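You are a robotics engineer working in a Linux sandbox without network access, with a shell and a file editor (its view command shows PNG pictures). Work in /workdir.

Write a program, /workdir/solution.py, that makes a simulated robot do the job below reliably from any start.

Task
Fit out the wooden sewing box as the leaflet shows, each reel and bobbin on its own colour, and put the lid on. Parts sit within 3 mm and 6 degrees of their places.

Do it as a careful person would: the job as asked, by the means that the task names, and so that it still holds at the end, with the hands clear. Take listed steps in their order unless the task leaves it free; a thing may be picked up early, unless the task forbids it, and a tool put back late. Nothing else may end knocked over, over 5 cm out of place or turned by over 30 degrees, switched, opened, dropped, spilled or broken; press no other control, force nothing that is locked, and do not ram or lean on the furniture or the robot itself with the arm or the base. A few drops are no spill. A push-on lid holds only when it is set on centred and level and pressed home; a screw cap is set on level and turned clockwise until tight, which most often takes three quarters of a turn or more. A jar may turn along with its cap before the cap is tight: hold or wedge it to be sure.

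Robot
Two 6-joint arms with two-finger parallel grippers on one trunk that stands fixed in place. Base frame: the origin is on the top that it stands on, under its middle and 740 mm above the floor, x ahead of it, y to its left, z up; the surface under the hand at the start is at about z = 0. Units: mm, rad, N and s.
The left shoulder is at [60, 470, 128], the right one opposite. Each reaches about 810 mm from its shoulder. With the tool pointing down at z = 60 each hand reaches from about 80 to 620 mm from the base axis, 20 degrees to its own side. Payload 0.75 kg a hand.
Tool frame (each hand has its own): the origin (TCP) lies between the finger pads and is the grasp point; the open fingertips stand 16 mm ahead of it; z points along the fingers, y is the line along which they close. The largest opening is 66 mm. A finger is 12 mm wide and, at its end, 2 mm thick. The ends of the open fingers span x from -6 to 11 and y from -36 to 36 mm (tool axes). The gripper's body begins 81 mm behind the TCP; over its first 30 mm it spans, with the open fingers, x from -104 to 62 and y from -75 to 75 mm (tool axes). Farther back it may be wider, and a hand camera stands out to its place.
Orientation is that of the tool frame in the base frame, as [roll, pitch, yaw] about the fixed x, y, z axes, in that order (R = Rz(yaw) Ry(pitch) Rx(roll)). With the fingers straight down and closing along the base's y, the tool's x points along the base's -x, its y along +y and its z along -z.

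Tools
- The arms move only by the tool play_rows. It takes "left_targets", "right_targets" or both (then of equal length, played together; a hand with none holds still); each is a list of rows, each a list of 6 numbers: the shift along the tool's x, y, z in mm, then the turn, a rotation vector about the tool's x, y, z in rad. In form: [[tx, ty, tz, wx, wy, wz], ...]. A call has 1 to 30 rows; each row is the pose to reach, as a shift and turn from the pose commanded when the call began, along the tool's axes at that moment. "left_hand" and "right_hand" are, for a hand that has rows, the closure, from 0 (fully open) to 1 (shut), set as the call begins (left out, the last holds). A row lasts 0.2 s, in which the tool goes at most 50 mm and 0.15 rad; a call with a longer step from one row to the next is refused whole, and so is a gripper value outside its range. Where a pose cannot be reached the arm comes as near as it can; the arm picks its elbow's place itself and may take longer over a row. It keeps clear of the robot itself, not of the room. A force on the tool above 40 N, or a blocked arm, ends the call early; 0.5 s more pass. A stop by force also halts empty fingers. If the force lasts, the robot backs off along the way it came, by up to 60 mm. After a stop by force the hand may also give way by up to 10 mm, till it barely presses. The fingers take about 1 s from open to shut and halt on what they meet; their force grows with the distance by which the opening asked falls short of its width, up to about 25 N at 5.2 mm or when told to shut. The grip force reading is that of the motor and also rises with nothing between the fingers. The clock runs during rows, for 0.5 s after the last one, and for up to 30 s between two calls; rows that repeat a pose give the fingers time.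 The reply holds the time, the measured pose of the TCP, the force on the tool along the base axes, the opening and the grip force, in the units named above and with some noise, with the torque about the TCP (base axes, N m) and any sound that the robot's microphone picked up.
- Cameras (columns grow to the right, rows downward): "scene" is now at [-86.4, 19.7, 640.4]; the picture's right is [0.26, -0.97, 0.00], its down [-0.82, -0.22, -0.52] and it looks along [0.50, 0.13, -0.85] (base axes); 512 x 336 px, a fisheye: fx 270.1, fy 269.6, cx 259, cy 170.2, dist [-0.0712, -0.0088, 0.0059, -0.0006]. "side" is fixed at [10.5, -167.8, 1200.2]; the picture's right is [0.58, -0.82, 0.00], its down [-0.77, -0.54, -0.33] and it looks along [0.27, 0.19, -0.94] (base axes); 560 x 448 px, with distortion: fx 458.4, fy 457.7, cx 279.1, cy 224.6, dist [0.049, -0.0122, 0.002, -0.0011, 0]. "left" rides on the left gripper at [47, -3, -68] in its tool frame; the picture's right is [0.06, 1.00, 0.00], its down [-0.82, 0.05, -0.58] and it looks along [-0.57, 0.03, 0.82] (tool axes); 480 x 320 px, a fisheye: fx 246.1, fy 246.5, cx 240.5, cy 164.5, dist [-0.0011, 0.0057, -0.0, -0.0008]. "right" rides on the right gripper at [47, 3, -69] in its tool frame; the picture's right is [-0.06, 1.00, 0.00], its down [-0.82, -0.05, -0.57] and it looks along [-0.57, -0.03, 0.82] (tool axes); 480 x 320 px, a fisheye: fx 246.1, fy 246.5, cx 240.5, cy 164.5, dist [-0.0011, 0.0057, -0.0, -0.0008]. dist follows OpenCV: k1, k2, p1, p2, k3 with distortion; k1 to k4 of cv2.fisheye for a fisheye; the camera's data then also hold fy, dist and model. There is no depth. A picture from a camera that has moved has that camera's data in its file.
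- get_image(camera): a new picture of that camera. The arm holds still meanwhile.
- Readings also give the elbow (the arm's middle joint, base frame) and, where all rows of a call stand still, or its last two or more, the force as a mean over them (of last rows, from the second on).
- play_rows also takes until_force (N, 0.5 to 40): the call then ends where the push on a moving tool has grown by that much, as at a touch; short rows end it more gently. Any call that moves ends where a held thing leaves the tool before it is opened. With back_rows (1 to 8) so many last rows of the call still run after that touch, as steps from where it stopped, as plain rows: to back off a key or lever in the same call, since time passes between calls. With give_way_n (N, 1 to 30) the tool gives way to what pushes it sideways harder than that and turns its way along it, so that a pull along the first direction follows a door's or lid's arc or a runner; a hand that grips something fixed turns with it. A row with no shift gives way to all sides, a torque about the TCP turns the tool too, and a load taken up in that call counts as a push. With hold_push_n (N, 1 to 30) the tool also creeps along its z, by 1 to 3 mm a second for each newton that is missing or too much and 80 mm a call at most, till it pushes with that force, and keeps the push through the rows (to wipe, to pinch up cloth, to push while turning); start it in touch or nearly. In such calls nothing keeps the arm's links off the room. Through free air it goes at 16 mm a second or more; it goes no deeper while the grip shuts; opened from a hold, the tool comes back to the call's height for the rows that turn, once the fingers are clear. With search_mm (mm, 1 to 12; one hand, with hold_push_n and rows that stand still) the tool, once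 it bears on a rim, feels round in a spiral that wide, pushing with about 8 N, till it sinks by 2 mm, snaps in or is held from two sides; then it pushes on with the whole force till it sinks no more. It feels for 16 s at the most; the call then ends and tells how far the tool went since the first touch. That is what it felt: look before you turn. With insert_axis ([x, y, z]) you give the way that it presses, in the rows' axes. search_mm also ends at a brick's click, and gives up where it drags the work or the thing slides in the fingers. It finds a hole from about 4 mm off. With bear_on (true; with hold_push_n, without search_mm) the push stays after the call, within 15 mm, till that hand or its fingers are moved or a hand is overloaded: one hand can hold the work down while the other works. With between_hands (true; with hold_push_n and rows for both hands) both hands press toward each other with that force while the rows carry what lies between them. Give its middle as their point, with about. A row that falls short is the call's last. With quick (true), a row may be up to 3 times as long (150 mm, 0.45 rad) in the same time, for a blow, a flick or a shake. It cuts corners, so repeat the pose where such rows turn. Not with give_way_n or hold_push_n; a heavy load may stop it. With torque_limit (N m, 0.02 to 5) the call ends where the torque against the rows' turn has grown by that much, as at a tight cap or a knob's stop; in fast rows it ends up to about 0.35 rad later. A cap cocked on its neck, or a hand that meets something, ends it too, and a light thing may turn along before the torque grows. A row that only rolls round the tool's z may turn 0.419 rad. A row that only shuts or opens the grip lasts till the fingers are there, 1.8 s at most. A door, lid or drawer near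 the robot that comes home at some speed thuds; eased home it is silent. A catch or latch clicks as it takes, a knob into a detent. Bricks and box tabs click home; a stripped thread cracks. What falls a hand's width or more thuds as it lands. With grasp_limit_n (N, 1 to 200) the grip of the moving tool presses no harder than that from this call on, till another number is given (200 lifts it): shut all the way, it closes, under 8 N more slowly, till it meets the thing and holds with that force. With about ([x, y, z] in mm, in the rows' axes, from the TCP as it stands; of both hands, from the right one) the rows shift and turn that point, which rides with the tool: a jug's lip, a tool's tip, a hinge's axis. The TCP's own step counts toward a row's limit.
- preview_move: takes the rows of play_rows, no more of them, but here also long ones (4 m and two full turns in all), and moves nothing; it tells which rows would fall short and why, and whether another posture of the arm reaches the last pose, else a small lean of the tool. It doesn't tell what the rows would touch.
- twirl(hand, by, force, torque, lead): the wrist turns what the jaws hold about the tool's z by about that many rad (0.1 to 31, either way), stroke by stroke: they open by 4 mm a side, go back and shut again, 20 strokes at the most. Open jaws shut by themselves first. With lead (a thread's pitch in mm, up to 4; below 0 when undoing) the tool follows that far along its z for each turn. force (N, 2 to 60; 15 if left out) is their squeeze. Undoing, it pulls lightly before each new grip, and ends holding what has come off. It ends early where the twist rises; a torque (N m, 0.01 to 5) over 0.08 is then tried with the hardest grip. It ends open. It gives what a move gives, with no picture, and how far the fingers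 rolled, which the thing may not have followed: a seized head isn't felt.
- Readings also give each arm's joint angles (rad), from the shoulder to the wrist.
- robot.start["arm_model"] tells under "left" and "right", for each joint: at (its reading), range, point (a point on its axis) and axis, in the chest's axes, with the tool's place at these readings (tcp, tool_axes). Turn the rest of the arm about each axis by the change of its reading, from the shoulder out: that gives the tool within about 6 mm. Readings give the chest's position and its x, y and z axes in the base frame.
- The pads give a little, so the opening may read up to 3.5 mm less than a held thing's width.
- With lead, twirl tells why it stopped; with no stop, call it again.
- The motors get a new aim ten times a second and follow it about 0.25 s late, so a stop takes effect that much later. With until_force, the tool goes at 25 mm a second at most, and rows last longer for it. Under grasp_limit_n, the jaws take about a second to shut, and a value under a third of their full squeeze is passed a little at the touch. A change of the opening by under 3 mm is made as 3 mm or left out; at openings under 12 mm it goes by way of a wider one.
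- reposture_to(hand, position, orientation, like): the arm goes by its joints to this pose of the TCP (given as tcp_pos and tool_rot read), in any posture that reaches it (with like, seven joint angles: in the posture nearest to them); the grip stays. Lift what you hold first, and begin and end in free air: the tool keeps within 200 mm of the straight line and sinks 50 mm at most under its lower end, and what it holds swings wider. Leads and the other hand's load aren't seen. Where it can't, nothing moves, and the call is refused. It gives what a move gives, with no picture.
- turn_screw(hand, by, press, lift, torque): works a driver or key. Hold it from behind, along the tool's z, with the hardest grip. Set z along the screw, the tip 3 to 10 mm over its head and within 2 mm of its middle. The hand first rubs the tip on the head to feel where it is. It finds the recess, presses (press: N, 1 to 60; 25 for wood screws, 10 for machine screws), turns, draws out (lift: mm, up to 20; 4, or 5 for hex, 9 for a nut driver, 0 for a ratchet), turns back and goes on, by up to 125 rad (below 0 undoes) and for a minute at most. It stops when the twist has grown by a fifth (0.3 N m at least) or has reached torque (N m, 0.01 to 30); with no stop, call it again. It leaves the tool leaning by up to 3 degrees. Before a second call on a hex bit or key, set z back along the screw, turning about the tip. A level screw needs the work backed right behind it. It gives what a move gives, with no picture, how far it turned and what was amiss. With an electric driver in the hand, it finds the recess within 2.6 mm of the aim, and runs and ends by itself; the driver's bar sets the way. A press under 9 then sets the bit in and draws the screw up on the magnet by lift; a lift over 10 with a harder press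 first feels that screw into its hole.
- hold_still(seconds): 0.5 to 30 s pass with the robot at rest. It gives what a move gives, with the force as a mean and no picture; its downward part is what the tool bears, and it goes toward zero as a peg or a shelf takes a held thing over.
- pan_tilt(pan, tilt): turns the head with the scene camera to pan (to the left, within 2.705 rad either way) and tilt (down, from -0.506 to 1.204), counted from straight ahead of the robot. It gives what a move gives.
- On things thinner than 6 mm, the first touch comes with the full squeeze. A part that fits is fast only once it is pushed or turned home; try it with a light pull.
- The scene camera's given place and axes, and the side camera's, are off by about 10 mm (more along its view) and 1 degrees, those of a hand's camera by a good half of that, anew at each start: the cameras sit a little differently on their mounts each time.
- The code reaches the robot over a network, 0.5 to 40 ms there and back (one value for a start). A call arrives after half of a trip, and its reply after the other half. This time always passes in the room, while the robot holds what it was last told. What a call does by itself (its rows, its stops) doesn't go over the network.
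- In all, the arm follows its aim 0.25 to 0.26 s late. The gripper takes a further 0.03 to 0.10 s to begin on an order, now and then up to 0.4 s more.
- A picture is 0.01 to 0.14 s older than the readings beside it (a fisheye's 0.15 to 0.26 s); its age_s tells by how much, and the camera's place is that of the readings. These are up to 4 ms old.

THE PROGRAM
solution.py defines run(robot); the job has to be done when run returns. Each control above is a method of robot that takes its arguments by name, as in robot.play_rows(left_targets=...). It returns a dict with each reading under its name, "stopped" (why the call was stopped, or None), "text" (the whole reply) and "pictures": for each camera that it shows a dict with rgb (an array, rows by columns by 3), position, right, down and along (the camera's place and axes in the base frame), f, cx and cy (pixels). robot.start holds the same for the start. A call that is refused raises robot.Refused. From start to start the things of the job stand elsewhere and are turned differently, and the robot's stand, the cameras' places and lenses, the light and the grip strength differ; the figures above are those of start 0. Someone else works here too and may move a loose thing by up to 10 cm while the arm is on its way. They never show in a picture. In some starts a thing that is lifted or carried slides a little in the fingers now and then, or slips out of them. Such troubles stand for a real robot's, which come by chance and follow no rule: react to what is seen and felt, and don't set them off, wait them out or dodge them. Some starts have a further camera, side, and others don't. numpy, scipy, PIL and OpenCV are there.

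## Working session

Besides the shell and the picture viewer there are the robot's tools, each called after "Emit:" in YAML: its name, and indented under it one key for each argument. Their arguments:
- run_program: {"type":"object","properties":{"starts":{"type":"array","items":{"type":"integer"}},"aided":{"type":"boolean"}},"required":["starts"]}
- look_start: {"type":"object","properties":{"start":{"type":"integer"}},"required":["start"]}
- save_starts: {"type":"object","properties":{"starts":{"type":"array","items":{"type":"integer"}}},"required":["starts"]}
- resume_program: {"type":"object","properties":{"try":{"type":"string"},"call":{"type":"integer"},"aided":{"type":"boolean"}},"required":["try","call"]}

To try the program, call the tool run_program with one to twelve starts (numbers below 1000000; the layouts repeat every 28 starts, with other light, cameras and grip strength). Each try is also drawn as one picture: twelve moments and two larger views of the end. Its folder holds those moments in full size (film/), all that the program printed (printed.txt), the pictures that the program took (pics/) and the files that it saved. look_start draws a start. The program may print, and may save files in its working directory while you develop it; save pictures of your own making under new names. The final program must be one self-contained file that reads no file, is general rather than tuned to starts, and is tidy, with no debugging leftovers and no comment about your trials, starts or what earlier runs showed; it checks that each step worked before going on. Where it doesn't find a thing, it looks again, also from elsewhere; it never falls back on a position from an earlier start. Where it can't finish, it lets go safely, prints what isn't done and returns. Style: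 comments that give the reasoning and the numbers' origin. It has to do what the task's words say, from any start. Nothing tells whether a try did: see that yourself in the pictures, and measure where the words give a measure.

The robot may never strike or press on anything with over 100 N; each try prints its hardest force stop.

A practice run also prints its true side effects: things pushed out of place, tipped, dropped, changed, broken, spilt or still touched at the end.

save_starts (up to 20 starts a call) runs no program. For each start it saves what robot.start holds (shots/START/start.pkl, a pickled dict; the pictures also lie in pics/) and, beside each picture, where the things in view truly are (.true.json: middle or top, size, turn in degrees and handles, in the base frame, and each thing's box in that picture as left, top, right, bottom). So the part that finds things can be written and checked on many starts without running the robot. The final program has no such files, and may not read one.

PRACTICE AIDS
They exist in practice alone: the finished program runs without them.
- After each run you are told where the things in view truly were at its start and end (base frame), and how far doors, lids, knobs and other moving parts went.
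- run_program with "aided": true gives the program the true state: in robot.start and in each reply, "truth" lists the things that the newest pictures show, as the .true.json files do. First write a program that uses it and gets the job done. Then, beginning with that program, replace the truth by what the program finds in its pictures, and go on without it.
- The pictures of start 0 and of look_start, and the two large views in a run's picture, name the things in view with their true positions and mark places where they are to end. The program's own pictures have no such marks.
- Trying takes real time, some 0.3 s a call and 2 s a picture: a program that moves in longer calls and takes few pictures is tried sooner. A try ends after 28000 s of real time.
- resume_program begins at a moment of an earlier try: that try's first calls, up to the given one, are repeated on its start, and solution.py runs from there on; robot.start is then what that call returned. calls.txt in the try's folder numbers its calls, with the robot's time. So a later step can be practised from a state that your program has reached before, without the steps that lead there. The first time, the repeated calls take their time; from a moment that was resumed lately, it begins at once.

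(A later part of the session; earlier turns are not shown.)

```bash
cd /workdir; cat src/f_arm.py src/h_room.py
```

```text
# ----------------------------------------------------------------------------------------------
# Calibration: where the hands truly are
# ----------------------------------------------------------------------------------------------
class Rig:
    """A Kalman filter over what the readings don't tell, fed by pictures of the fingers and the box.

    For each arm: six joint offsets, the error of the camera's mount, a shift of the base; then the
    box's x, y and heading. The first spreads are those that the task gives for these errors."""
    FIRST = {"left": 0, "right": 15}

    def __init__(self):
        arm = [0.015] * 3 + [0.035] * 3 + [4.0] * 3 + [0.008] * 3 + [1.5] * 3
        self.x, self.P = np.zeros(33), np.diag(np.square(arm + arm + [1.0, 1.0, 1.0]))

    def share_of(self, side, x=None):
        return (self.x if x is None else x)[self.FIRST[side]:][:15]

    def tool(self, side, q, x=None):
        x = self.share_of(side, x)
        return shifted(chain(side, q + x[:6])[0], x[12:])

    def joints(self, side, T):
        """The readings at which the tool is truly at T (one pose or many)."""
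        x, T = self.share_of(side), T.copy()
        T[..., :3, 3] -= x[12:]
        return joints_for(side, T) - x[:6]

    def mount(self, side, x=None):
        x = self.share_of(side, x)
        return CAMERA[side] @ pose(x[6:9], rot(x[9:12]))

    def camera(self, side, q, x=None):
        return self.tool(side, q, x) @ self.mount(side, x)

    def box(self, x=None):
        x = self.x if x is None else x
        return flat_pose(x[30], x[31], 0, x[32])

    def put_box(self, T, spread):
        self.x[30:], self.P[30:], self.P[:, 30:] = (*T[:2, 3], heading(T)), 0, 0
        self.loosen_box(spread)

    def loosen_box(self, spread):
        """The box may have slid by this many mm, at its middle or at its ends."""
        self.P[30:, 30:] += np.diag(np.square([spread, spread, spread / 140]))

    def slope(self, misfit, x):
        base = misfit(x)
        return base, np.stack([(misfit(x + d) - base) / 1e-5 for d in np.eye(33) * 1e-5], 1)

    def surprise(self, misfit, noise):
        r, J = self.slope(misfit, self.x)
        return r @ np.linalg.solve(J @ self.P @ J.T + noise, r)

    def learn(self, misfit, noise):
        """Take in that misfit(x) is zero within the covariance noise."""
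        x = self.x
        for _ in range(2):
            r, J = self.slope(misfit, x)
            gain = self.P @ J.T @ np.linalg.inv(J @ self.P @ J.T + noise)
            x = self.x - gain @ (r + J @ (self.x - x))
        keep = np.eye(33) - gain @ J
        self.x, self.P = x, keep @ self.P @ keep.T + gain @ noise @ gain.T


# ----------------------------------------------------------------------------------------------
# One arm
# ----------------------------------------------------------------------------------------------
FULL_OPENING = 66.0
# A finger's corners in the tool's axes, y counted outward from its pad: the blade, then the knuckle.
BLADE = np.array([(8.5, 0, 16.5), (-1.7, 0, 16.5), (8.5, 2, 16.5), (-1.7, 2, 16.5),
                  (-26, 6.8, -50), (19, 5.5, -36), (19, 25.5, -36), (-24, 28, -45)])
KNUCKLE = np.array([(x, y, z) for x, z in ((17, -31), (23, -38), (25, -48), (19, -70), (-26, -70), (-26, -50))
                    for y in (6, 30)])


class Trouble(Exception):
    """A step did not go as planned."""


class Arm:
    def __init__(self, robot, rig, side):
        self.robot, self.rig, self.side = robot, rig, side
        self.tweak = np.eye(4)
        # What the hand holds, and that thing's pose in the tool's axes: now, and as first measured.
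        self.held, self.hold, self.first_hold = None, np.eye(4), np.eye(4)
        self.read(robot.start)
        self.aim = self.q.copy()
        self.way, self.rested = np.zeros(6), 3

    def read(self, reply):
        side = self.side
        self.q = np.array(reply[side + "_joint angles"])[JOINTS] * SENSE[side]
        self.width, self.force = reply[side + "_grip_width"], np.array(reply[side + "_force"])

    @property
    def tool(self):
        return self.tweak @ self.rig.tool(self.side, self.q)

    def joints(self, T):
        return self.rig.joints(self.side, inv(self.tweak) @ T)

    def lag(self, q, way):
        """How far the joints stay off their aim after moving forward (way 1) or back (way -1)."""
        # In mrad, from the readings. The shoulder's sag and friction grow as the elbow swings out.
        out = ELBOW_OUT * np.cos(q[1]) + UPPER_ARM * np.sin(q[1])
        middle = np.array([0.5, 14 + 0.05 * out, 6.5, 0, 0.5, 0.5])
        half = np.array([2.4, 15.5 + 0.019 * out, 7.3, 2.6, 4.2, 2.6])
        return (middle - half * way) / 1000

    def sync(self):
        """Give the arm an aim outright: rows count from the last aim, which a stop leaves unknown."""
        self.aim = self.q - self.lag(self.q, 0)
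        T = chain(self.side, self.aim)[0]
        self.read(self.robot.reposture_to(
            hand=self.side, position=T[:3, 3].tolist(),
            orientation=Rotation.from_matrix(T[:3, :3]).as_euler("xyz").tolist(),
            like=np.insert(self.aim * SENSE[self.side], 2, 0).tolist()))

    def play(self, aims, **options):
        """Aim the joints at each of these angles in turn, a row each."""
        for i in range(0, len(aims), 30):
            part, back = aims[i:i + 30], inv(chain(self.side, self.aim)[0])
            rows = [gap(back @ chain(self.side, q)[0], np.eye(4)).tolist() for q in part]
            reply = self.robot.play_rows(**{self.side + "_targets": rows}, **options)
            self.read(reply)
            # A picture is up to 0.26 s old and the arm 0.25 s late: three still rows make up for that.
            same = [np.array_equal(q, part[-1]) for q in [self.aim, *part]]
            self.aim, self.rested = part[-1], sum(same) - 1 + (self.rested if all(same) else 0)
            if reply["stopped"] or "out of reach" in reply["text"]:
                self.sync()
                raise Trouble(reply["stopped"] or "the arm was held back")

    def follow(self, path, speed, rest=0, bias=0.0, **options):
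        """Go through closely spaced joint angles, at most speed mm a row, leading each joint by its lag."""
        path = np.array(path)
        if not np.isfinite(path).all():
            raise Trouble("the pose is out of reach")
        poses = [chain(self.side, q)[0] for q in path]
        steps = np.array([gap(b, a) for a, b in zip(poses, poses[1:])])
        cost = np.r_[0, np.cumsum(np.maximum(norm(steps[:, :3], axis=1) / speed, norm(steps[:, 3:], axis=1) / 0.12))]
        at = np.linspace(0, cost[-1], int(cost[-1]) + 2)
        path = np.stack([np.interp(at, cost, path[:, j]) for j in range(6)], 1)
        aims = [self.aim]
        for before, q in zip(path, path[1:]):
            moves = np.abs(q - before) > 3e-4
            self.way = np.where(moves, np.sign(q - before), self.way)
            aim = q - self.lag(q, self.way) - bias
            d = gap(chain(self.side, aim)[0], chain(self.side, aims[-1])[0])
            n = int(max(norm(d[:3]) / 46, norm(d[3:]) / 0.14)) + 1
            aims += list(np.linspace(aims[-1], aim, n + 1)[1:])
        self.play(aims[1:] + aims[-1:] * rest, **options)

    def line(self, T, speed=30, rest=0, **options):
        """Go straight to T. What the joints now lag by more than expected, they are taken to keep."""
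        here = self.tool
        d = gap(T, here)
        n = int(max(norm(d[:3]) / 10, norm(d[3:]) / 0.05)) + 2
        path = self.joints(np.array([step(here, d * k) for k in np.linspace(0, 1, n)]))
        bias = np.clip(self.q - self.aim - self.lag(self.q, self.way), -0.004, 0.004)
        self.follow(path, speed, rest, bias / 2, **options)

    def nudge(self, d, rest=1):
        """Turn the joints by a little; one that goes back first has to take up its friction."""
        way = np.where(np.abs(d) > 3e-4, np.sign(d), self.way)
        aim = self.aim + d * (np.abs(d) > 3e-4) + 0.8 * (self.lag(self.q, self.way) - self.lag(self.q, way))
        self.way = way
        self.play([aim] * (1 + rest))

    def settle(self, frame, goal, within, half_length=0.0):
        """Bring a frame that rides with the tool over the goal, and a long thing in line with it.

        The waist and the elbow do it, as they take the finest steps, and the last joint for the turn."""
        rows, joints = ([0, 1, 5], [0, 2, 5]) if half_length else ([0, 1], [0, 2])
        for _ in range(5):
            here = self.tool @ frame
            miss, d = gap(goal, here), np.zeros(6)
            if max(norm(miss[:2]), abs(miss[5]) * half_length) < within:
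                break
            d[joints] = np.linalg.solve(jacobian(self.side, self.q, here[:3, 3])[np.ix_(rows, joints)], miss[rows])
            self.nudge(d * (np.abs(d) > within / np.array([900, 900, 900, 900, 900, 300])))

    def dip(self, frame, depth):
        """Lower a frame by turning the shoulder alone: no other joint then adds an error."""
        start = (self.tool @ frame)[:3, 3]
        rate = jacobian(self.side, self.q, start)[2, 1]
        self.nudge(np.eye(6)[1] * depth / 2 / -rate, rest=0)
        for _ in range(2):
            left = depth - start[2] + (self.tool @ frame)[2, 3]
            if left > 1:
                self.nudge(np.eye(6)[1] * min(left, 6) / -rate)

    def lower(self, T):
        """Go down to T in stages, so that it presses with 15 N at most if something is in the way."""
        start = self.tool
        d = gap(T, start)
        n = int(norm(d[:3]) / 14) + 1
        for k in range(1, n + 1):
            self.line(step(start, d * k / n), 8, rest=1)
            if self.tool[2, 3] > start[2, 3] + d[2] * k / n + 6:
                break

    def reaches(self, T):
        """Whether the robot would let the tool go straight to T: it keeps the arm off its own parts."""
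        row = gap(inv(chain(self.side, self.aim)[0]) @ chain(self.side, self.joints(T))[0], np.eye(4))
        return "short by" not in self.robot.preview_move(**{self.side + "_targets": [row.tolist()]})["text"]

    def opened(self, width):
        """The argument that sets the fingers' opening in a move."""
        return {self.side + "_hand": float(np.clip(1 - width / FULL_OPENING, 0, 1))}

    def grip(self, width):
        self.play([self.aim], **self.opened(width))

    def fingers(self, points):
        """Points given for one finger, on both, in the tool's axes."""
        return [(points + (0, self.width / 2, 0)) * (1, k, 1) for k in (-1, 1)]

    def look(self):
        """A picture from the hand's camera, with the fingers masked out."""
        if self.rested < 3:
            self.play([self.aim] * (3 - self.rested))
        view = View(self.robot.get_image(camera=self.side)["pictures"][self.side])
        view.q = joints_for(self.side, view.T @ inv(CAMERA[self.side]))
        view.side, view.T = self.side, self.tweak @ self.rig.camera(self.side, view.q)
        hidden = np.zeros((view.h, view.w), np.uint8)
        for corners in self.fingers(BLADE) + self.fingers(KNUCKLE):
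            P = (corners[:, None, None] + np.linspace(0, 1, 5)[:, None] * (corners - corners[:, None])[:, :, None])
            uv = view.pixels(apply(inv(self.rig.mount(self.side)), P.reshape(-1, 3)))
            cv2.fillConvexPoly(hidden, cv2.convexHull(np.round(uv).astype(np.int32)), 1)
        view.lens, view.free = view.free, view.free & (cv2.dilate(hidden, np.ones((3, 3))) == 0)
        return view

    def learn_mount(self, view):
        """Find the camera's place on the hand from the two long edges of each finger's outline."""
        P, D, change = [], [], []
        for a, b, inward in (((-1.9, 0.05, 16), (-12.85, 3.1, -14), -1), ((8.4, 2.1, 16), (14.3, 15.5, -14), 1)):
            ends = self.fingers(np.array([a, b], float))
            for k, (a, b) in zip((-1, 1), ends):
                P.append(a + np.outer(np.linspace(0.05, 0.9, 25), b - a))
                D.append(np.tile(unit(b - a), (25, 1)))
                change.append(np.tile(k * inward * (tone(TABLE) - tone(BLACK)), (25, 1)))
        own = copy.copy(view)
        own.T, own.free = self.rig.mount(self.side), view.lens
        edges = Edges(own, np.vstack(P), np.vstack(D), np.vstack(change))
        begins = [edges.slid(pose(own.T[:3, 2] * depth), 27) for depth in (-8, 0, 8)]
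        fit = max((Fit(lambda T: [edges], np.eye(4), information(5, 0.008), (10, 6, 4, 2), T) for T in begins),
                  key=lambda f: f.share)
        if fit.share > 0.8:
            seen = inv(own.T) @ fit.T
            self.rig.learn(lambda x: gap(self.rig.mount(self.side, x) @ seen, np.eye(4)),
                           np.linalg.inv(fit.info + information(50, 0.1)) + np.linalg.inv(information(0.3, 0.001)))
        return fit


# ----------------------------------------------------------------------------------------------
# What stands in the room, and how near to it a pose takes the arm
# ----------------------------------------------------------------------------------------------
def hand_balls(opening):
    """Balls (x, y, z, radius) that cover the hand; those of the body hold 10 mm to spare."""
    balls = []
    for h in (0, 4, 9, 14, 20, 27, 34, 42, 50, 62, 75):
        k = min(h, 50)
        for x in np.linspace(-1.7 - 0.365 * k, 8.5 + 0.2 * k + 0.3 * (h - k), 3 + k // 12):
            for y in (0.1 * k, 2 + 0.45 * k):
                balls += [(x, sign * (opening / 2 + y), 16.5 - h, 0) for sign in (-1, 1)]
    balls += [(x, y, -98, 27) for x in (-12, 12) for y in (-58, -29, 0, 29, 58)]
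    balls += [(46, 0, -82, 30), (-76, -12, -122, 42), (-76, 12, -122, 42), (-35, 0, -130, 45), (0, 0, -145, 50)]
    return np.array(balls, float)


def link_balls(side, T, q):
    """Balls that cover the wrist, the forearm and the upper arm for each pose T with joints q."""
    out, high = ELBOW_OUT * np.cos(q[:, 1]) + UPPER_ARM * np.sin(q[:, 1]), UPPER_ARM * np.cos(q[:, 1])
    elbow = SHOULDER[side] + np.c_[out * np.cos(q[:, 0]), out * np.sin(q[:, 0]), high - ELBOW_OUT * np.sin(q[:, 1])]
    wrist = T[:, :3, 3] - HAND * T[:, :3, 2]
    centres = [wrist + k * (elbow - wrist) for k in (0, 0.25, 0.5, 0.75, 1)] + [(elbow + SHOULDER[side]) / 2]
    return np.stack(centres, 1), np.full(6, 50.0)


def arm_figure(side, T, q, opening):
    """An arm with its tool at T as a shape, for the other arm to see and to keep clear of."""
    s, sizes = Shape(), [((-30, 30), (-76, 76), (-118, -80)), ((20, 64), (-20, 20), (-110, -62)),
                         ((-105, 45), (-35, 35), (-165, -92)), ((-35, 35), (-35, 35), (-235, -160))]
    for low, high in ((0, 10), (10, 22), (22, 36), (36, 50), (50, 90)):
        h = min(high, 55)
        sizes += [((-2 - 0.365 * h, 9 + 0.2 * h), sorted((k * opening / 2, k * (opening / 2 + 2 + 0.45 * h))),
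                   (17 - high, 17 - low)) for k in (-1, 1)]
    for size in sizes:
        s.block(*size, BLACK, 1, False).solid(*size)
    for x, y, z in apply(inv(T), link_balls(side, T[None], q[None])[0][0]):
        s.post(x, y, (z - 40, z + 40), 40)
    return s, T


def outline_balls(part):
    """Points round the underside and the top of a part."""
    if part.round:
        a = np.arange(8) * np.pi / 4
        ring = part.width / 2 * np.c_[np.cos(a), np.sin(a)]
    else:
        x, y = part.solids[0][3:5]
        ring = np.array([(i, j) for i in np.linspace(-x, x, 13) for j in np.linspace(-y, y, 2 + int(y / 15))])
    return np.array([(*p, z, 0) for p in ring for z in (0, 2 * part.solids[0][5])])


def clearances(shape, T, P, radii):
    """For each set of balls in P (sets x balls x 3), its distance from each solid of a shape, up to 30 mm."""
    S, Q = np.array(shape.solids), apply(inv(T), np.nan_to_num(P))
    half = S[:, 3:6] + S[:, 6:] * (1, 1, 0)
    reach = radii[:, None] + 30
    sets, balls = np.nonzero(((Q > (S[:, :3] - half).min(0) - reach) & (Q < (S[:, :3] + half).max(0) + reach)).all(2))
    result = np.full((len(P), len(S)), 30.0)
    if len(sets):
        x, y, z = (np.abs(Q[sets, balls, k:k + 1] - S[:, k]).astype(np.float32) - S[:, k + 3].astype(np.float32)
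                   for k in range(3))
        level = np.hypot(np.maximum(x, 0), np.maximum(y, 0)) + np.minimum(np.maximum(x, y), 0) - S[:, 6].astype(np.float32)
        d = np.hypot(np.maximum(level, 0), np.maximum(z, 0)) + np.minimum(np.maximum(level, z), 0)
        which, first = np.unique(sets, return_index=True)
        result[which] = np.minimum(np.minimum.reduceat(d - radii[balls, None], first), 30)
    return result


class Room:
    def __init__(self, rig):
        self.rig, self.kit = rig, kit()
        self.box, self.rack = Thing("box", BOX), Thing("rack", RACK)
        self.board, self.leaflet = Thing("board", BOARD), Thing("leaflet", LEAFLET)
        self.walls, self.refused = {}, []
        # The table, and the mast of the robot's head, which leans back from its foot.
        self.ground = Shape().solid((-900, 900), (-900, 900), (-100, 0))
        self.ground.post(10, 0, (0, 130), 52).post(-20, 0, (0, 700), 45)
        self.feet = Shape()
        for x, y, _ in SHOULDER.values():
            self.feet.post(x, y, (0, 190), 62)

    def things(self, but=()):
        """All things whose places are known; what sits in the box goes with it."""
        self.box.T = self.rig.box()
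        for thing in self.kit:
            if thing.seated:
                thing.T = self.box.T @ thing.seat
        return [t for t in (self.box, self.rack, self.board, self.leaflet, *self.walls.values(), *self.kit)
                if t.T is not None and t not in but]

    def scene(self, but=()):
        return [(t.shape, t.T) for t in self.things(but)]

    def distances(self, P, radii, but=(), more=()):
        scene = [(self.ground, np.eye(4)), *self.scene(but), *more]
        return np.hstack([clearances(shape, T, P, radii) for shape, T in scene])

    def hand_distances(self, side, T, q, balls, but=(), more=()):
        """The distance from every solid for each pose T of a hand covered by these balls."""
        P = T[:, None, :3, 3] + np.einsum("nij,bj->nbi", T[:, :3, :3], balls[:, :3])
        links, radii = link_balls(side, T, q)
        return np.c_[self.distances(np.concatenate([P, links], 1), np.r_[balls[:, 3], radii], but, more),
                     clearances(self.feet, np.eye(4), P, balls[:, 3])]
```

```bash
cd /workdir; cat src/i_plan.py src/j_worker.py
```

```text
# ----------------------------------------------------------------------------------------------
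# Choosing a grasp
# ----------------------------------------------------------------------------------------------
# The point between the pads that takes a part: the blades' middle, 7.5 mm from their tips.
PAD = np.array([3.0, 0.0, 9.0])
# A carried part's underside passes 12 mm over the box's rim.
CARRY_LEVEL = RIM + 12
TILTS = np.array([0, 8, -8, 16, -16, 24, -24, 32, -32, 40, -40, 46, -46, 52]) * DEG


def opening_to_take(part):
    return min(part.width + 15, FULL_OPENING)


def opening_to_leave(part):
    return part.width + 4


def above(T, thing_T):
    """The tool's pose T, raised till the part that it holds at thing_T can be carried."""
    return T + np.outer([0, 0, 1, 0], [0, 0, 0, 1]) * max(CARRY_LEVEL - thing_T[2, 3], 25)


def grasps(part, holds=None, tilts=TILTS, shallow=False):
    """Poses of the tool on a part [grasp, alike, 4, 4] and their costs.

    Poses that are alike differ by a turn of the part that makes no difference to it.
    A shallow grasp, 4 mm nearer to the tips, keeps them off the table under a lying part."""
    if part.round:
        spins = [np.arange(24) * np.pi / 12]
    else:
        spins = [(a, a + np.pi) for a in (np.arange(12) * np.pi / 12 if part is LID else (0,))]
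    poses, costs = [], []
    for rank, (x, z) in enumerate(holds or part.holds):
        for tilt in tilts:
            R = pointing(0, tilt)
            G = pose((x, 0, z) - R @ (PAD + 4 * UP * shallow), R)
            poses += [[flat_pose(0, 0, 0, a) @ G for a in alike] for alike in spins]
            # The camera measures a held part best from a little to the side.
            costs += [12 * (tilt - 3 * DEG) ** 2 * (2 if tilt < 0 else 1) + (abs(x) / 25 if x else rank)] * len(spins)
    return np.array(poses), np.array(costs)


def squared(part, T):
    """A round part's pose, spun so that its y axis is level: pads that close along y are level then."""
    if not part.round or lean(T) < 0.05:
        return T
    y = unit(np.cross(UP, T[:3, 2]))
    return pose(T[:3, 3], np.stack([np.cross(y, T[:3, 2]), y, T[:3, 2]], 1))


def pose_costs(room, side, tools, thing, thing_T, opening, more=()):
    """What speaks against each of many tool poses at a part; infinite where the arm can't work so."""
    T = tools.reshape(-1, 4, 4)
    q = room.rig.joints(side, T)
    spare = np.minimum(slack(side, q), slack(side, room.rig.joints(side, above(T, thing_T))))
    for refused_side, refused in room.refused:
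        alike = (norm(T[:, :3, 3] - refused[:3, 3], axis=1) < 20) & (norm(T[:, :3, :3] - refused[:3, :3], axis=(1, 2)) < 0.4)
        spare[alike & (side == refused_side)] = -1
    cost, ok = np.full(len(T), np.inf), np.flatnonzero(spare > 0.02)
    if len(ok):
        d = room.hand_distances(side, T[ok], q[ok], hand_balls(opening), [thing], more)
        cost[ok] = (np.maximum(7 - d, 0) ** 2).sum(1) / 5 + np.maximum(20 - d, 0).sum(1) / 100
        cost[ok] += 150 * np.maximum(0.2 - spare[ok], 0) ** 2 + 0.05 * q[ok, 5] ** 2
        cost[ok[d.min(1) < 0.5]] = np.inf
    return cost.reshape(tools.shape[:-2])


class Plan:
    """Take a thing with the tool at take (in the thing's axes), and bring it to goal with the tool at leave.

    There it is fitted in its "seat", set on the "table", or passed to the other "hand"."""

    def __init__(self, cost, side, take, leave, goal, onto):
        self.cost, self.side, self.take, self.leave, self.goal, self.onto = cost, side, take, leave, goal, onto


def plans(room, thing, start, goals, onto, sides=("left", "right"), more=(), **kinds):
    """The ways to bring a thing from start to one of the goals in one grasp, the best first."""
    part, found, lying = thing.shape, [], lean(start) > 1
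    G, base = grasps(part, shallow=lying and part.width < 25, **kinds)
    flip = pose((0, 0, part.height), rot((np.pi, 0, 0)))
    for side in sides:
        for turn in (np.eye(4), flip) if part.flips and lying else (np.eye(4),):
            take = pose_costs(room, side, start @ turn @ G, thing, start, opening_to_take(part), more)
            ok = np.flatnonzero(np.isfinite(take.min(1)))
            for goal in goals if len(ok) else ():
                leave = pose_costs(room, side, goal @ G[ok], thing, goal, opening_to_leave(part))
                if onto == "seat":
                    leave += base[ok, None] + 40 * lean(goal) + 2 * (goal[2, 3] - thing.seat[2, 3] - part.drop)
                else:
                    leave += base[ok, None] / 4
                for i, row in zip(ok, leave):
                    k = take[i].argmin()
                    found += [Plan(take[i, k] + row[j], side, turn @ G[i, k], G[i, j], goal, onto)
                              for j in np.argsort(row)[:2] if np.isfinite(row[j])]
    return sorted(found, key=lambda p: p.cost)


def seat_goals(room, thing):
    """Where a thing may be let go in the box."""
    goals = [raised(room.rig.box() @ thing.seat, thing.shape.drop)]
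    if thing.shape.width > 40:
        # A wide part leaves the fingers little room. If need be it is let go 4 mm higher, or leaning.
        goals += [raised(goals[0], 4) @ pose(R=rot(np.array(w) * 5 * DEG))
                  for w in ((0, 0, 0), (1, 1, 0), (1, -1, 0), (-1, 1, 0), (-1, -1, 0))]
    return goals


def cheapest(options):
    return options[0].cost if options else np.inf


def free_spots(room, thing, sides, count):
    """Places on the table with room for the hand round them, which these arms reach at their ease."""
    spots = np.array([(x, y, 30.0) for x in range(140, 480, 20) for y in range(-320, 500, 20)])
    room_left = room.distances(spots[:, None], np.array([40.0]), [thing])[:, 1:].min(1)
    cost = np.where(room_left > thing.shape.width / 2 - 10, (30 - room_left) / 10, np.inf)
    for side in sides:
        cost += np.maximum(np.abs(norm((spots - SHOULDER[side])[:, :2], axis=1) - 390) - 70, 0) / 25
    chosen = []
    while len(chosen) < count and np.isfinite(cost.min()):
        chosen.append(spots[cost.argmin(), :2])
        cost[norm(spots[:, :2] - chosen[-1], axis=1) < 55] = np.inf
    return chosen


def by_table(room, thing, start, side, count=6):
    """The best first move for standing a round part on the table, from where this arm can seat it."""
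    best, seat = None, seat_goals(room, thing)
    goals = [flat_pose(*p) for p in free_spots(room, thing, {side, "left" if start[1, 3] > 0 else "right"}, count)]
    firsts = plans(room, thing, start, goals, "table")
    for goal in goals:
        first = next((p for p in firsts if p.goal is goal), None)
        if first and (best is None or first.cost < best.cost):
            first.cost += cheapest(plans(room, thing, goal, seat, "seat", [side])) + 6
            best = first if best is None or first.cost < best.cost else best
    return [best] if best and np.isfinite(best.cost) else []


def by_turning(room, thing, start):
    """The best move for laying a lying part down where, and pointing so that, it can be stood up."""
    part, side = thing.shape, "left" if start[1, 3] > -30 else "right"
    spots, goals = free_spots(room, thing, [side], 3), []
    for p in spots:
        for yaw in np.arange(8) * np.pi / 4:
            goal = flat_pose(*p, part.width / 2, yaw) @ pose((-part.height / 2, 0, 0), rot((0, np.pi / 2, 0)))
            goals.append((cheapest(plans(room, thing, goal, [flat_pose(*p)], "table", [side], tilts=TILTS[-5:])), goal))
    goals = [goal for cost, goal in sorted(goals, key=lambda g: g[0])[:6] if np.isfinite(cost)]
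    return plans(room, thing, start, goals, "table", holds=[(0, part.height / 2)], tilts=np.r_[np.pi / 2 + TILTS, -np.pi / 2 + TILTS])


def by_hand(room, thing, start, side):
    """The best first move for passing a divider in the air to the arm on this side."""
    part, giver, best = thing.shape, "left" if side == "right" else "right", None
    goals = [flat_pose(x, 0, CARRY_LEVEL + 20, np.pi / 2) for x in (260, 330, 400)]
    ends = [(k * (part.half_length - 22), part.holds[0][1]) for k in (-1, 1)]
    firsts = plans(room, thing, start, goals, "hand", [giver], holds=ends)
    # The giver has to lean well away toward its own side, to leave room for the taker.
    for first in sorted(firsts, key=lambda p: p.cost - 0.2 * abs(apply(p.goal @ p.leave, (0, 0, -100))[1]))[:14]:
        T = first.goal @ first.leave
        figure = arm_figure(giver, T, room.rig.joints(giver, T), opening_to_leave(part))
        first.cost += cheapest(plans(room, thing, first.goal, seat_goals(room, thing), "seat", [side], [figure]))
        best = first if best is None or first.cost < best.cost else best
    return [best] if best and np.isfinite(best.cost) else []


def next_move(room, thing):
    """The best next move that brings a thing toward its seat, or None."""
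    part, start, seats = thing.shape, squared(thing.shape, thing.T), seat_goals(room, thing)
    options = plans(room, thing, start, seats, "seat")[:1] if lean(start) < 1 else []
    G, base = grasps(part)
    ease = {side: min((pose_costs(room, side, seat @ G, thing, seat, opening_to_leave(part)).min(1) + base).min()
                      + 10 * (seat is not seats[0]) for seat in seats) for side in SHOULDER}
    for side in sorted(ease, key=ease.get):
        # A second grasp is a risk of its own: it pays only if it eases the seating by much.
        if ease[side] + 10 < cheapest(options) and part is not LID:
            options += by_table(room, thing, start, side) if part.round else by_hand(room, thing, start, side)
            options.sort(key=lambda p: p.cost)
    if not options and part.round and lean(start) > 1:
        options = by_turning(room, thing, start)
    return options[0] if options else None


# ----------------------------------------------------------------------------------------------
# Moving the hands about and measuring with their cameras
# ----------------------------------------------------------------------------------------------
PARK = {"left": pose((320, 420, 240), pointing()), "right": pose((320, -420, 240), pointing())}


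def camera_pose(target, azimuth, slant, distance):
    """The tool's pose for a look at target: toward azimuth, slant off the vertical, from that far.

    The camera looks 35 degrees off the fingers; the target comes 12 degrees off its axis, clear of them."""
    R = pointing(azimuth, slant - 23 * DEG)
    ray = np.array([np.cos(azimuth) * np.sin(slant), np.sin(azimuth) * np.sin(slant), -np.cos(slant)])
    return pose(target - ray * distance - R @ (47, 0, -68.5), R)


def bearing(side, point):
    return np.arctan2(point[1] - SHOULDER[side][1], point[0] - SHOULDER[side][0])


def spacing_for(shape):
    return 1.3 if getattr(shape, "round", False) else 2.5


def in_axes(R, info):
    """An information matrix for a thing's own axes R, along the room's axes."""
    R = np.kron(np.eye(2), R[:3, :3])
    return R @ info @ R.T


class Worker:
    def __init__(self, robot):
        self.robot, self.rig = robot, Rig()
        self.room = Room(self.rig)
        self.arms = {side: Arm(robot, self.rig, side) for side in SHOULDER}

    def other(self, arm):
        return self.arms["left" if arm.side == "right" else "right"]

    def figure(self, arm):
        return arm_figure(arm.side, arm.tool, arm.q, arm.width)

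    def clearance(self, arm, T, q):
        """The least distance of the arm and its load from anything, for each pose T with joints q."""
        balls = hand_balls(arm.width)
        if arm.held:
            load = outline_balls(arm.held.shape)
            balls = np.vstack([balls, np.c_[apply(arm.hold, load[:, :3]), load[:, 3]]])
        return self.room.hand_distances(arm.side, T, q, balls, [arm.held], [self.figure(self.other(arm))]).min(1)

    def route(self, arm, T):
        """The joints' way to T, arched as high as it takes to keep 8 mm from everything; or None."""
        end, s = self.rig.joints(arm.side, T), np.linspace(0, 1, 41)[:, None]
        low, high = np.minimum(RANGE[arm.side][0], arm.q), np.maximum(RANGE[arm.side][1], arm.q)
        arches = [(0, 0), (0.06, 0), (0, 0.12), (0.12, 0.12), (0.25, -0.15), (0, 0.35), (0.25, 0.3), (0.5, -0.35), (0.55, 0)]
        for steep in (1.5, 6):
            for shoulder, elbow in arches:
                arch = np.minimum(1, steep * np.sin(np.pi * s)) * (0, -shoulder, -elbow, 0, shoulder + elbow, 0)
                path = np.clip(arm.q + s * (end - arm.q) + arch, low, high)
                if np.isfinite(path).all():
                    tools = np.array([self.rig.tool(arm.side, q) for q in path])
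                    d = self.clearance(arm, tools, path)
                    gone = np.r_[0, np.cumsum(norm(np.diff(tools[:, :3, 3], axis=0), axis=1))]
                    # Where the way begins or ends closer than that, it only has to gain room from there.
                    if (d > np.minimum(8, np.minimum(d[0] + gone / 10, d[-1] + (gone[-1] - gone) / 10) - 1)).all():
                        return path
        return None

    def travel(self, arm, T, rest=3, **options):
        path = self.route(arm, T)
        if path is None:
            raise Trouble("there is no clear way for the " + arm.side + " arm")
        arm.tweak = np.eye(4)
        arm.follow(path, 42, rest, **options)
        self.carry(arm)

    def carry(self, arm):
        if arm.held:
            arm.held.T = arm.tool @ arm.hold

    def rise(self, arm, rest=0):
        """Lift the hand straight up, till it and its load are over the box's rim."""
        lowest = min(apply(arm.tool, PAD)[2] - 9, (arm.tool @ arm.hold)[2, 3] if arm.held else np.inf)
        lift = CARRY_LEVEL - lowest
        while lift > 3 and slack(arm.side, arm.joints(raised(arm.tool, lift))) < -0.02:
            lift -= 3
        if lift > 3:
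            arm.line(raised(arm.tool, lift), 25, rest)
        self.carry(arm)

    def park(self, arm):
        if norm(arm.tool[:3, 3] - PARK[arm.side][:3, 3]) > 40:
            self.rise(arm)
            self.travel(arm, PARK[arm.side], 0)

    def go_and_look(self, arm, poses):
        """A picture from the first of these tool poses that the arm can get to, or None."""
        self.rise(arm)
        poses = np.array(poses)
        q = self.rig.joints(arm.side, poses)
        ok = np.flatnonzero(slack(arm.side, q) > 0.04)
        for i in ok[self.clearance(arm, poses[ok], q[ok]) > 18][:4] if len(ok) else ():
            try:
                self.travel(arm, poses[i])
                return self.look(arm)
            except Trouble:
                continue
        return None

    def look(self, arm, slide=0):
        """A picture, placed by the box if enough of that is in it."""
        view = arm.look()
        self.carry(arm)
        view.others = [self.figure(self.other(arm))]
        view.box_fit = see_box(self.rig, arm, view, self.room.scene([self.room.box]) + view.others, slide)
        return view

    def fit(self, thing, views, guess, prior, reaches, begin=None):
        others, shape = self.room.scene([thing]), thing.shape
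        return Fit(lambda T: [visible_edges(v, shape, T, others + v.others, spacing_for(shape)) for v in views],
                   guess, prior, reaches, begin)

    def slid(self, thing, view, guess, reach):
        """The guess, slid across the picture by up to reach mm to where the thing's edges suit best."""
        edges = visible_edges(view, thing.shape, guess, self.room.scene([thing]) + view.others, spacing_for(thing.shape))
        pixels = min(reach * view.f / norm(guess[:3, 3] - view.T[:3, 3]), 30)
        return edges.slid(guess, round(pixels)) if len(edges) > 10 else guess

    def refit(self, thing, views, spread):
        """Measure a thing at rest anew, within some spread (mm) of where it was. Returns whether it is there."""
        tipped = 0.05 < lean(thing.T) < 1.4
        turn = (0.08, 0.08, 0.05) if tipped else (0.012, 0.012, 0.05) if lean(thing.T) < 1 else (0.04, 0.04, 0.15)
        prior = information((spread, spread, 2), turn)
        fits = [self.fit(thing, views, thing.T, prior, (4, 3, 2), begin)
                for begin in (thing.T, self.slid(thing, views[-1], thing.T, 1.5 * spread))]
        fit = max(fits, key=lambda f: f.share)
        note("refit", thing.name, fit.count, fit.share, gap(fit.T, thing.T)[:3])
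        if fit.count < 15 or fit.share < 0.35:
            return False
        thing.T = fit.T
        return True

    def measure_load(self, arm, helper=None, fresh=False):
        """Look at what the hand holds. Returns the pictures; the helper's shows a long thing from the side."""
        thing, eyes = arm.held, [arm, helper] if helper else [arm]
        views = [self.look(eye) for eye in eyes]
        for eye, view in zip(eyes, views):
            anchor(self.rig, eye, view)
        tool = views[0].T @ inv(self.rig.mount(arm.side))
        guess = tool @ arm.first_hold
        # The pads fix the thing along their y; along x and z, and about y, it can slip.
        close = information((1.5, 0.6, 1.5), (0.02, 0.02, 0.01)) if fresh else information((0.4, 0.3, 0.4), 0.006)
        kept = self.fit(thing, views, guess, in_axes(tool, close), (4, 3, 2))
        loose = in_axes(tool, information((4, 0.6, 4), (0.03, 0.12, 0.01)))
        begins = [guess, self.slid(thing, views[-1], guess, 8), raised(guess, -5)]
        moved = max((self.fit(thing, views, guess, loose, (8, 5, 3, 2), T) for T in begins), key=lambda f: f.share)
        slipped = moved.share > kept.share + 0.12
        fit = moved if slipped else kept
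        note("load", kept.count, kept.share, moved.share, gap(inv(tool) @ fit.T, arm.first_hold), "w", arm.width)
        if arm.width < thing.shape.width - 5 or arm.width < 1.2 or fit.share < 0.2:
            raise Trouble("the " + thing.name + " is no longer in the hand")
        arm.hold = inv(tool) @ fit.T
        if fresh or slipped or helper:
            arm.first_hold = arm.hold
        self.carry(arm)
        return views
```

```bash
cd /workdir; cat src/k_find.py src/l_job.py exp4.py devhead.py devtail.py dev.py build; cat common.py
```

```text
class Finder(Worker):
    def refresh(self, view, but):
        pass

    def find_box_again(self, arm):
        note("box not seen")

    def inspect(self, arm, thing):
        self.room.things()
        view = self.look(arm)
        thing.seated = False
        self.refit(thing, [view], 2)
        off = inv(self.rig.box() @ thing.seat) @ thing.T
        note("left", off[:3, 3], rotvec(off) / DEG)
        thing.seated = True


# ----------------------------------------------------------------------------------------------
# The job
# ----------------------------------------------------------------------------------------------
# Where to aim, in mm off the seat, if a part doesn't go in: what the pictures say may be off a little.
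PROBES = [(0, 0), (0, 0), (0.8, 0.8), (-0.8, -0.8), (0.8, -0.8), (-0.8, 0.8), (0, 0), (1.6, 0), (-1.6, 0), (0, 1.6), (0, -1.6)]


class Job(Finder):
    def approach(self, arm, thing, plan, more=()):
        """Bring the open hand over a thing and look again. Returns whether the plan still suits."""
        part, start = thing.shape, squared(thing.shape, thing.T)
        target = start @ plan.take
        try:
            self.rise(arm)
            self.travel(arm, above(target, start), **arm.opened(opening_to_take(part)))
            if not arm.reaches(target):
                raise Trouble("the hand would come too near to the robot")
        except Trouble:
            self.room.refused.append((arm.side, target))
            raise
        thing.T = start
        view = self.look(arm)
        if not self.refit(thing, [view], 7):
            thing.T = None
            return False
        self.refresh(view, thing)
        before, now = (pose_costs(self.room, arm.side, T @ plan.take, thing, T, opening_to_take(part), more)
                       for T in (start, thing.T))
        return np.isfinite(now) and now < before + 6

    def grasp(self, arm, thing, plan):
        """Go down round the thing, shut the fingers, and check that they hold it."""
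        part = thing.shape
        arm.line(raised(thing.T @ plan.take, 3), 20, 3)
        self.refit(thing, [self.look(arm)], 2)
        target = thing.T @ plan.take
        arm.line(target, 10, 1)
        arm.settle(np.eye(4), target, 1.0)
        off = gap(arm.tool, target)[:3]
        arm.grip(0)
        note("grasp", off, arm.width)
        if not part.width - 4.5 < arm.width < part.width + 2 or arm.width < 1.2:
            self.let_go(arm, opening_to_take(part))
            raise Trouble("the fingers missed the " + thing.name)
        # The pads centre the thing. From here on its axes are those in which it will be left.
        hold = inv(arm.tool) @ thing.T
        hold[1, 3] -= (hold @ plan.take)[1, 3]
        arm.held, thing.seated = thing, False
        arm.hold = arm.first_hold = hold @ plan.take @ inv(plan.leave)

    def let_go(self, arm, opening):
        self.carry(arm)
        arm.grip(opening)
        arm.held = None
        self.rise(arm, 3)

    def post_helper(self, arm):
        """Bring the other hand's camera to where it sees the held thing from the side."""
        helper, T = self.other(arm), self.rig.box() @ arm.held.seat
        target, toward = T[:3, 3] * (1, 1, 0) + UP * 80, bearing(helper.side, T[:3, 3])
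        options = [(3 * abs(np.cos(azimuth - heading(T))) ** 2 + abs(turn) / 2 + distance / 100 - 2 * slant, azimuth, slant, distance)
                   for turn in np.arange(-6, 7) * 0.25 for azimuth in [toward + turn]
                   for slant in np.array([50, 60, 68]) * DEG for distance in (230, 270, 320)]
        helper.grip(FULL_OPENING)
        view = self.go_and_look(helper, [camera_pose(target, *option[1:]) for option in sorted(options)])
        return helper if view else None

    def height(self, arm, helper=None):
        """Measure the held thing against the box. Returns how far it is above its seat."""
        views = self.measure_load(arm, helper)
        if not any(view.box_fit for view in views):
            self.find_box_again(arm)
        off = inv(self.rig.box() @ arm.held.seat) @ arm.held.T
        note("off", off[:3, 3], rotvec(off) / DEG, [v.box_fit and (v.box_fit.count, round(v.box_fit.share, 2)) for v in views], arm.force)
        return off[2, 3]

    def insert(self, arm, goal):
        """Fit the held thing in its seat, ending at goal (in the seat's axes), and let go."""
        thing, part = arm.held, arm.held.shape
        (top, inside), end = part.entry, goal[2, 3]

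        def at(height, aside=(0, 0)):
            return self.rig.box() @ thing.seat @ pose((*aside, height), goal[:3, :3])

        self.travel(arm, above(at(end) @ inv(arm.hold), at(end)))
        helper = None if part.round else self.post_helper(arm)
        self.height(arm, helper)
        for aside in PROBES:
            arm.line(at(max(top, end) + 4, aside) @ inv(arm.hold), 15, 3)
            height = self.height(arm, helper)
            # The shoulder's arc leads inward, so the dip begins that much farther out.
            arc = jacobian(arm.side, arm.q, thing.T[:3, 3])[:, 1]
            drift = arc * (height - max((top + inside) / 2, end)) / -arc[2]
            arm.settle(arm.hold, step(at(0, aside), -drift), 0.4, part.half_length)
            arm.dip(arm.hold, height - max(inside - 4, end - (0.5 if end else 4)))
            height = self.height(arm, helper)
            if inside > height > end + 1.5:
                arm.lower(at(end - 0.5) @ inv(arm.hold))
                height = self.height(arm, helper)
                top, inside = (height, height - 4) if height > end + 3 else (top, inside)
            if height < (end + 3 if end + 3 < part.entry[1] else max(inside, end + 1)):
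                return self.let_go(arm, opening_to_leave(part))
        raise Trouble("the " + thing.name + " would not go in")

    def set_down(self, arm, goal):
        """Stand or lay the held thing on the table; going 2 mm too low makes sure that it is down."""
        thing = arm.held
        self.travel(arm, above(goal @ inv(arm.hold), goal))
        self.measure_load(arm)
        if not arm.reaches(goal @ inv(arm.hold)):
            raise Trouble("the hand would come too near to the robot")
        arm.line(raised(goal, 10) @ inv(arm.hold), 20, 1)
        arm.lower(raised(goal, -2) @ inv(arm.hold))
        self.let_go(arm, thing.shape.width + 12)
        thing.T = goal

    def hand_over(self, giver, goal):
        """Pass the held thing to the other hand. Returns that hand's plan."""
        thing, taker = giver.held, self.other(giver)
        self.travel(giver, goal @ inv(giver.hold))
        self.measure_load(giver)
        more = [self.figure(giver)]
        options = plans(self.room, thing, thing.T, seat_goals(self.room, thing), "seat", [taker.side], more)
        if not options or not self.approach(taker, thing, options[0], more):
            raise Trouble("the other hand can't take the " + thing.name)
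        self.grasp(taker, thing, options[0])
        giver.grip(opening_to_take(thing.shape))
        giver.held = None
        giver.line(giver.tool @ pose((0, 0, -50)), 20)
        self.park(giver)
        return options[0]

    def move(self, thing, plan):
        """Carry out one plan."""
        arm = self.arms[plan.side]
        box = self.rig.box()
        self.park(self.other(arm))
        if not self.approach(arm, thing, plan):
            return
        self.grasp(arm, thing, plan)
        self.rise(arm, 3)
        self.measure_load(arm, fresh=True)
        if plan.onto == "table":
            return self.set_down(arm, plan.goal)
        if plan.onto == "hand":
            plan, arm, box = self.hand_over(arm, plan.goal), self.other(arm), self.rig.box()
        goal = inv(box @ thing.seat) @ plan.goal
        self.insert(arm, goal if thing.shape.width > 40 else raised(np.eye(4), thing.shape.drop))
        thing.seated = True
        self.inspect(arm, thing)
def run2(robot):
    J=Job(robot);room=J.room;from_truth(room,robot.start['truth'])
    room.leaflet.T=flat_pose(525,50)@LEAFLET_LEAN;room.kit[-1].T=flat_pose(359,-400,0,64.9*DEG)
    room.walls['left']=Thing('wall',Shape().solid((-900,900),(0,300),(0,900)));room.walls['left'].T=flat_pose(0,620)
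    for a in J.arms.values(): a.sync();J.travel(a,PARK[a.side]);a.learn_mount(a.look())
    for a in J.arms.values():
        p=apply(J.rig.box(),(0,0,30))
        for i,(daz,el,dist) in enumerate(((0,30,280),(.8,25,260),(-.8,25,260),(0,50,300),(1.6,20,230),(-1.6,20,230))):
            try: J.travel(a,camera_pose(p,bearing(a.side,p)+daz,el*DEG,dist));J.look(a,30 if i<3 else 0)
            except Trouble as e: note(e)
        J.park(a)
    for th in room.kit:
        if 'bobbin' in th.name or 'reel' in th.name and 'red' not in th.name or th.name=='needle case': continue
        TAG[0]=th.name
        for k in range(3):
            p=next_move(room,th)
            if p is None: note(th.name,'no plan');break
            note('==',th.name,p.side,p.onto,p.cost)
            try: J.move(th,p)
            except Trouble as e:
                note('TROUBLE',e);print(th.name,e)
                if any(a.held for a in J.arms.values()): return
            if th.seated or th.T is None: break
    for a in J.arms.values(): J.park(a)
import pickle,time,sys
import numpy as np
np.set_printoptions(suppress=True,linewidth=200,precision=1)
LOG=[];TAG=[''];NOTES=[]
def note(*a):
    s=' '.join('%.2f'%x if isinstance(x,(float,np.floating)) else str(x).replace('np.float64','') for x in a);NOTES.append('%3d '%len(LOG)+s)

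_look=Arm.look
def look_logged(a):
    real=a.robot
    class F:
        def get_image(s,camera): s.o=real.get_image(camera=camera);return s.o
        def play_rows(s,**k): return real.play_rows(**k)
    f=a.robot=F()
    try: v=_look(a)
    finally: a.robot=real
    p=dict(f.o['pictures'][a.side]);p['rgb']=cv2.imencode('.jpg',p['rgb'],[1,97,cv2.IMWRITE_JPEG_SAMPLING_FACTOR,cv2.IMWRITE_JPEG_SAMPLING_FACTOR_444])[1]
    J=JOB[0]
    LOG.append(dict(side=a.side,pic=p,tag=TAG[0],q=a.q,aim=a.aim,width=a.width,x=a.rig.x.copy(),tweak=a.tweak,force=a.force,truth=f.o.get('truth'),hold=a.hold,held=a.held and a.held.name,
        things=[(t.name,t.T) for t in (J.room.rack,J.room.board,J.room.leaflet,*J.room.kit)],other=(J.other(a).q,J.other(a).width)));return v
Arm.look=look_logged;JOB=[]
_init=Worker.__init__
def init_logged(s,robot): _init(s,robot);JOB.append(s)
Worker.__init__=init_logged
def from_truth(room,tr):
    by={t.name:t for t in room.kit}
    for t in tr:
        n=t['name'];c=np.array(t['centre'],float);yaw=t['yaw']*DEG
        if 'box' in n: room.rig.put_box(flat_pose(c[0],c[1],0,yaw),5);continue
        if n=='long divider':
            T=flat_pose(c[0],c[1],8,yaw);by[n].T=T;room.rack.T=T@flat_pose(0,32,-8)
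            for th,y in zip(room.kit[1:3],(32,64)): th.T=T@flat_pose(0,y)
            continue
        if n=='short divider': continue
        th=by[n.replace(' cotton','').replace(' plastic','').replace('round ','').replace('silver ','')]
        R=rot((0,0,yaw))@rot((0,t.get('tilt',0)*DEG,0));th.T=pose(c-R[:,2]*th.shape.height/2,R)
    a,b=by['red bobbin'].T[:3,3],by['blue bobbin'].T[:3,3];d=b-a;m=(a+b)/2
    room.board.T=flat_pose(m[0],m[1],0,np.arctan2(d[1],d[0])-np.pi/2)@flat_pose(-8,0)
_run=globals().get('run')
def run(robot):
    t0=time.process_time()
    try: (globals().get('run2') or _run)(robot)
    finally:
        pickle.dump(dict(log=LOG,start=robot.start),open('log.pkl','wb'));open('notes.txt','w').write('\n'.join(NOTES)+'\n');print('cpu',round(time.process_time()-t0),'pictures',len(LOG))
import glob,sys,time
def note(*a): pass
sys.path.insert(0,'/workdir')
for _f in sorted(glob.glob('/workdir/src/[a-y]_*.py')): exec(compile(open(_f).read(),_f,'exec'))
import pickle,json
from common import start,truth,save,tile,big
np.set_printoptions(suppress=True,linewidth=170,precision=2)
def render(view,scene,sub=1):
    r,c=np.mgrid[:view.h*sub,:view.w*sub];uv=(np.stack([c,r],-1).reshape(-1,2)+.5)/sub-.5
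    out=[cast(scene,view.T[:3,3],view.rays(u)@view.T[:3,:3].T)[1] for u in np.array_split(uv,10*sub*sub)]
    return np.clip(np.vstack(out),0,255).reshape(view.h*sub,view.w*sub,3).astype(np.uint8)
def dots(im,uv,s,col=(0,255,255),r=1):
    for u in uv: cv2.circle(im,tuple(np.round(((u+.5)*s-.5)*8).astype(int).tolist()),r*8,col,-1,cv2.LINE_AA,3)
    return im
def overlay(view,scene,s=2,im=None,gain=1.2,spacing=2.5,others=[]):
    im=big(np.clip(view.rgb*gain,0,255).astype(np.uint8),s) if im is None else im
    for i,(sh,T) in enumerate(scene):
        e=visible_edges(view,sh,T,scene[:i]+scene[i+1:]+others,spacing);dots(im,view.project(apply(T,e.P)),s)
    return im
class Fake:
    def __init__(s,st): s.start=st;s.pics=st.get('pictures')
    def get_image(s,camera): return dict(pictures=s.pics)
def from_truth(room,tr):
    """put things where the truth says (dev only)"""
    seen=set();shorts=[]
    by={t.name:t for t in room.kit}
    for t in tr:
        n=t['name'];c=np.array(t['centre'],float);yaw=t['yaw']*DEG
        if 'box' in n: room.rig.put_box(flat_pose(c[0],c[1],0,yaw),5);continue
        if n=='long divider':
            T=flat_pose(c[0],c[1],8,yaw);by[n].T=T;room.rack.T=T@flat_pose(0,32,-8)
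            for th,y in zip(room.kit[1:3],(32,64)): th.T=T@flat_pose(0,y)
            continue
        if n=='short divider': continue
        th=by[n.replace(' cotton','').replace(' plastic','').replace('round ','').replace('silver ','')]
        R=rot((0,0,yaw))@rot((0,t.get('tilt',0)*DEG,0));th.T=pose(c-R[:,2]*th.shape.height/2,R)
    a,b=by['red bobbin'].T[:3,3],by['blue bobbin'].T[:3,3];d=b-a;m=(a+b)/2
    room.board.T=flat_pose(m[0],m[1],0,np.arctan2(d[1],d[0])-np.pi/2)@flat_pose(-8,0)
#!/bin/bash
cd /workdir; cat devhead.py src/[a-y]_*.py $1 devtail.py > solution.py; python -c "import ast;ast.parse(open('solution.py').read())"; python -m pyflakes solution.py 2>/dev/null | grep -v "imported but\|redefinition"
import numpy as np, cv2, json, pickle, glob
def proj(cam,P):
    P=np.atleast_2d(np.asarray(P,float))-cam['position']
    x=P@cam['right'];y=P@cam['down'];z=P@cam['along']
    d=cam['dist']
    if cam['model']=='fisheye':
        r=np.hypot(x,y);th=np.arctan2(r,z);t2=th*th
        k=th*(1+t2*(d[0]+t2*(d[1]+t2*(d[2]+t2*d[3]))))/np.maximum(r,1e-9)
        u,v=x*k,y*k
    else:
        x=x/z;y=y/z;r2=x*x+y*y;k=1+r2*(d[0]+r2*(d[1]+r2*d[4]))
        u=x*k+2*d[2]*x*y+d[3]*(r2+2*x*x);v=y*k+d[2]*(r2+2*y*y)+2*d[3]*x*y
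    return np.stack([cam['f']*u+cam['cx'],cam['fy']*v+cam['cy']],-1)
def ortho(cam,x0,x1,y0,y1,z,s):
    xs=np.arange(x1,x0,-s);ys=np.arange(y1,y0,-s)
    Y,X=np.meshgrid(ys,xs)
    uv=proj(cam,np.stack([X.ravel(),Y.ravel(),np.full(X.size,z)],1)).reshape(*X.shape,2).astype(np.float32)
    return cv2.remap(cam['rgb'],uv[...,0],uv[...,1],cv2.INTER_CUBIC)
def start(s): return pickle.load(open(f'/workdir/shots/{s}/start.pkl','rb'))
def truth(s):
    th={}
    for f in glob.glob(f'/workdir/shots/{s}/pics/*.true.json'):
        for t in json.load(open(f))['things']: th[(t['name'],tuple(t['centre']))]=t
    return list(th.values())
def save(f,rgb): cv2.imwrite(f,np.ascontiguousarray(rgb[...,::-1]))
def tile(ims,n):
    h=max(i.shape[0] for i in ims); w=max(i.shape[1] for i in ims)
    ims=[cv2.copyMakeBorder(i,0,h-i.shape[0],0,w-i.shape[1],0) for i in ims]
    while len(ims)%n: ims.append(ims[0]*0)
    return np.vstack([np.hstack(ims[i:i+n]) for i in range(0,len(ims),n)])
from scipy.spatial.transform import Rotation as Rot
def rv(v): return Rot.from_rotvec(v).as_matrix()
def logm(R): return Rot.from_matrix(R).as_rotvec()
def rpy(r): return Rot.from_euler('xyz',r).as_matrix()
def camR(c): 
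    R=np.stack([c['right'],c['down'],c['along']],1);u,_,v=np.linalg.svd(R);return u@v
def withpose(c,R,p): return dict(c,position=np.array(p),right=R[:,0],down=R[:,1],along=R[:,2])
def big(im,s): return cv2.resize(im,None,fx=s,fy=s,interpolation=cv2.INTER_CUBIC)
```

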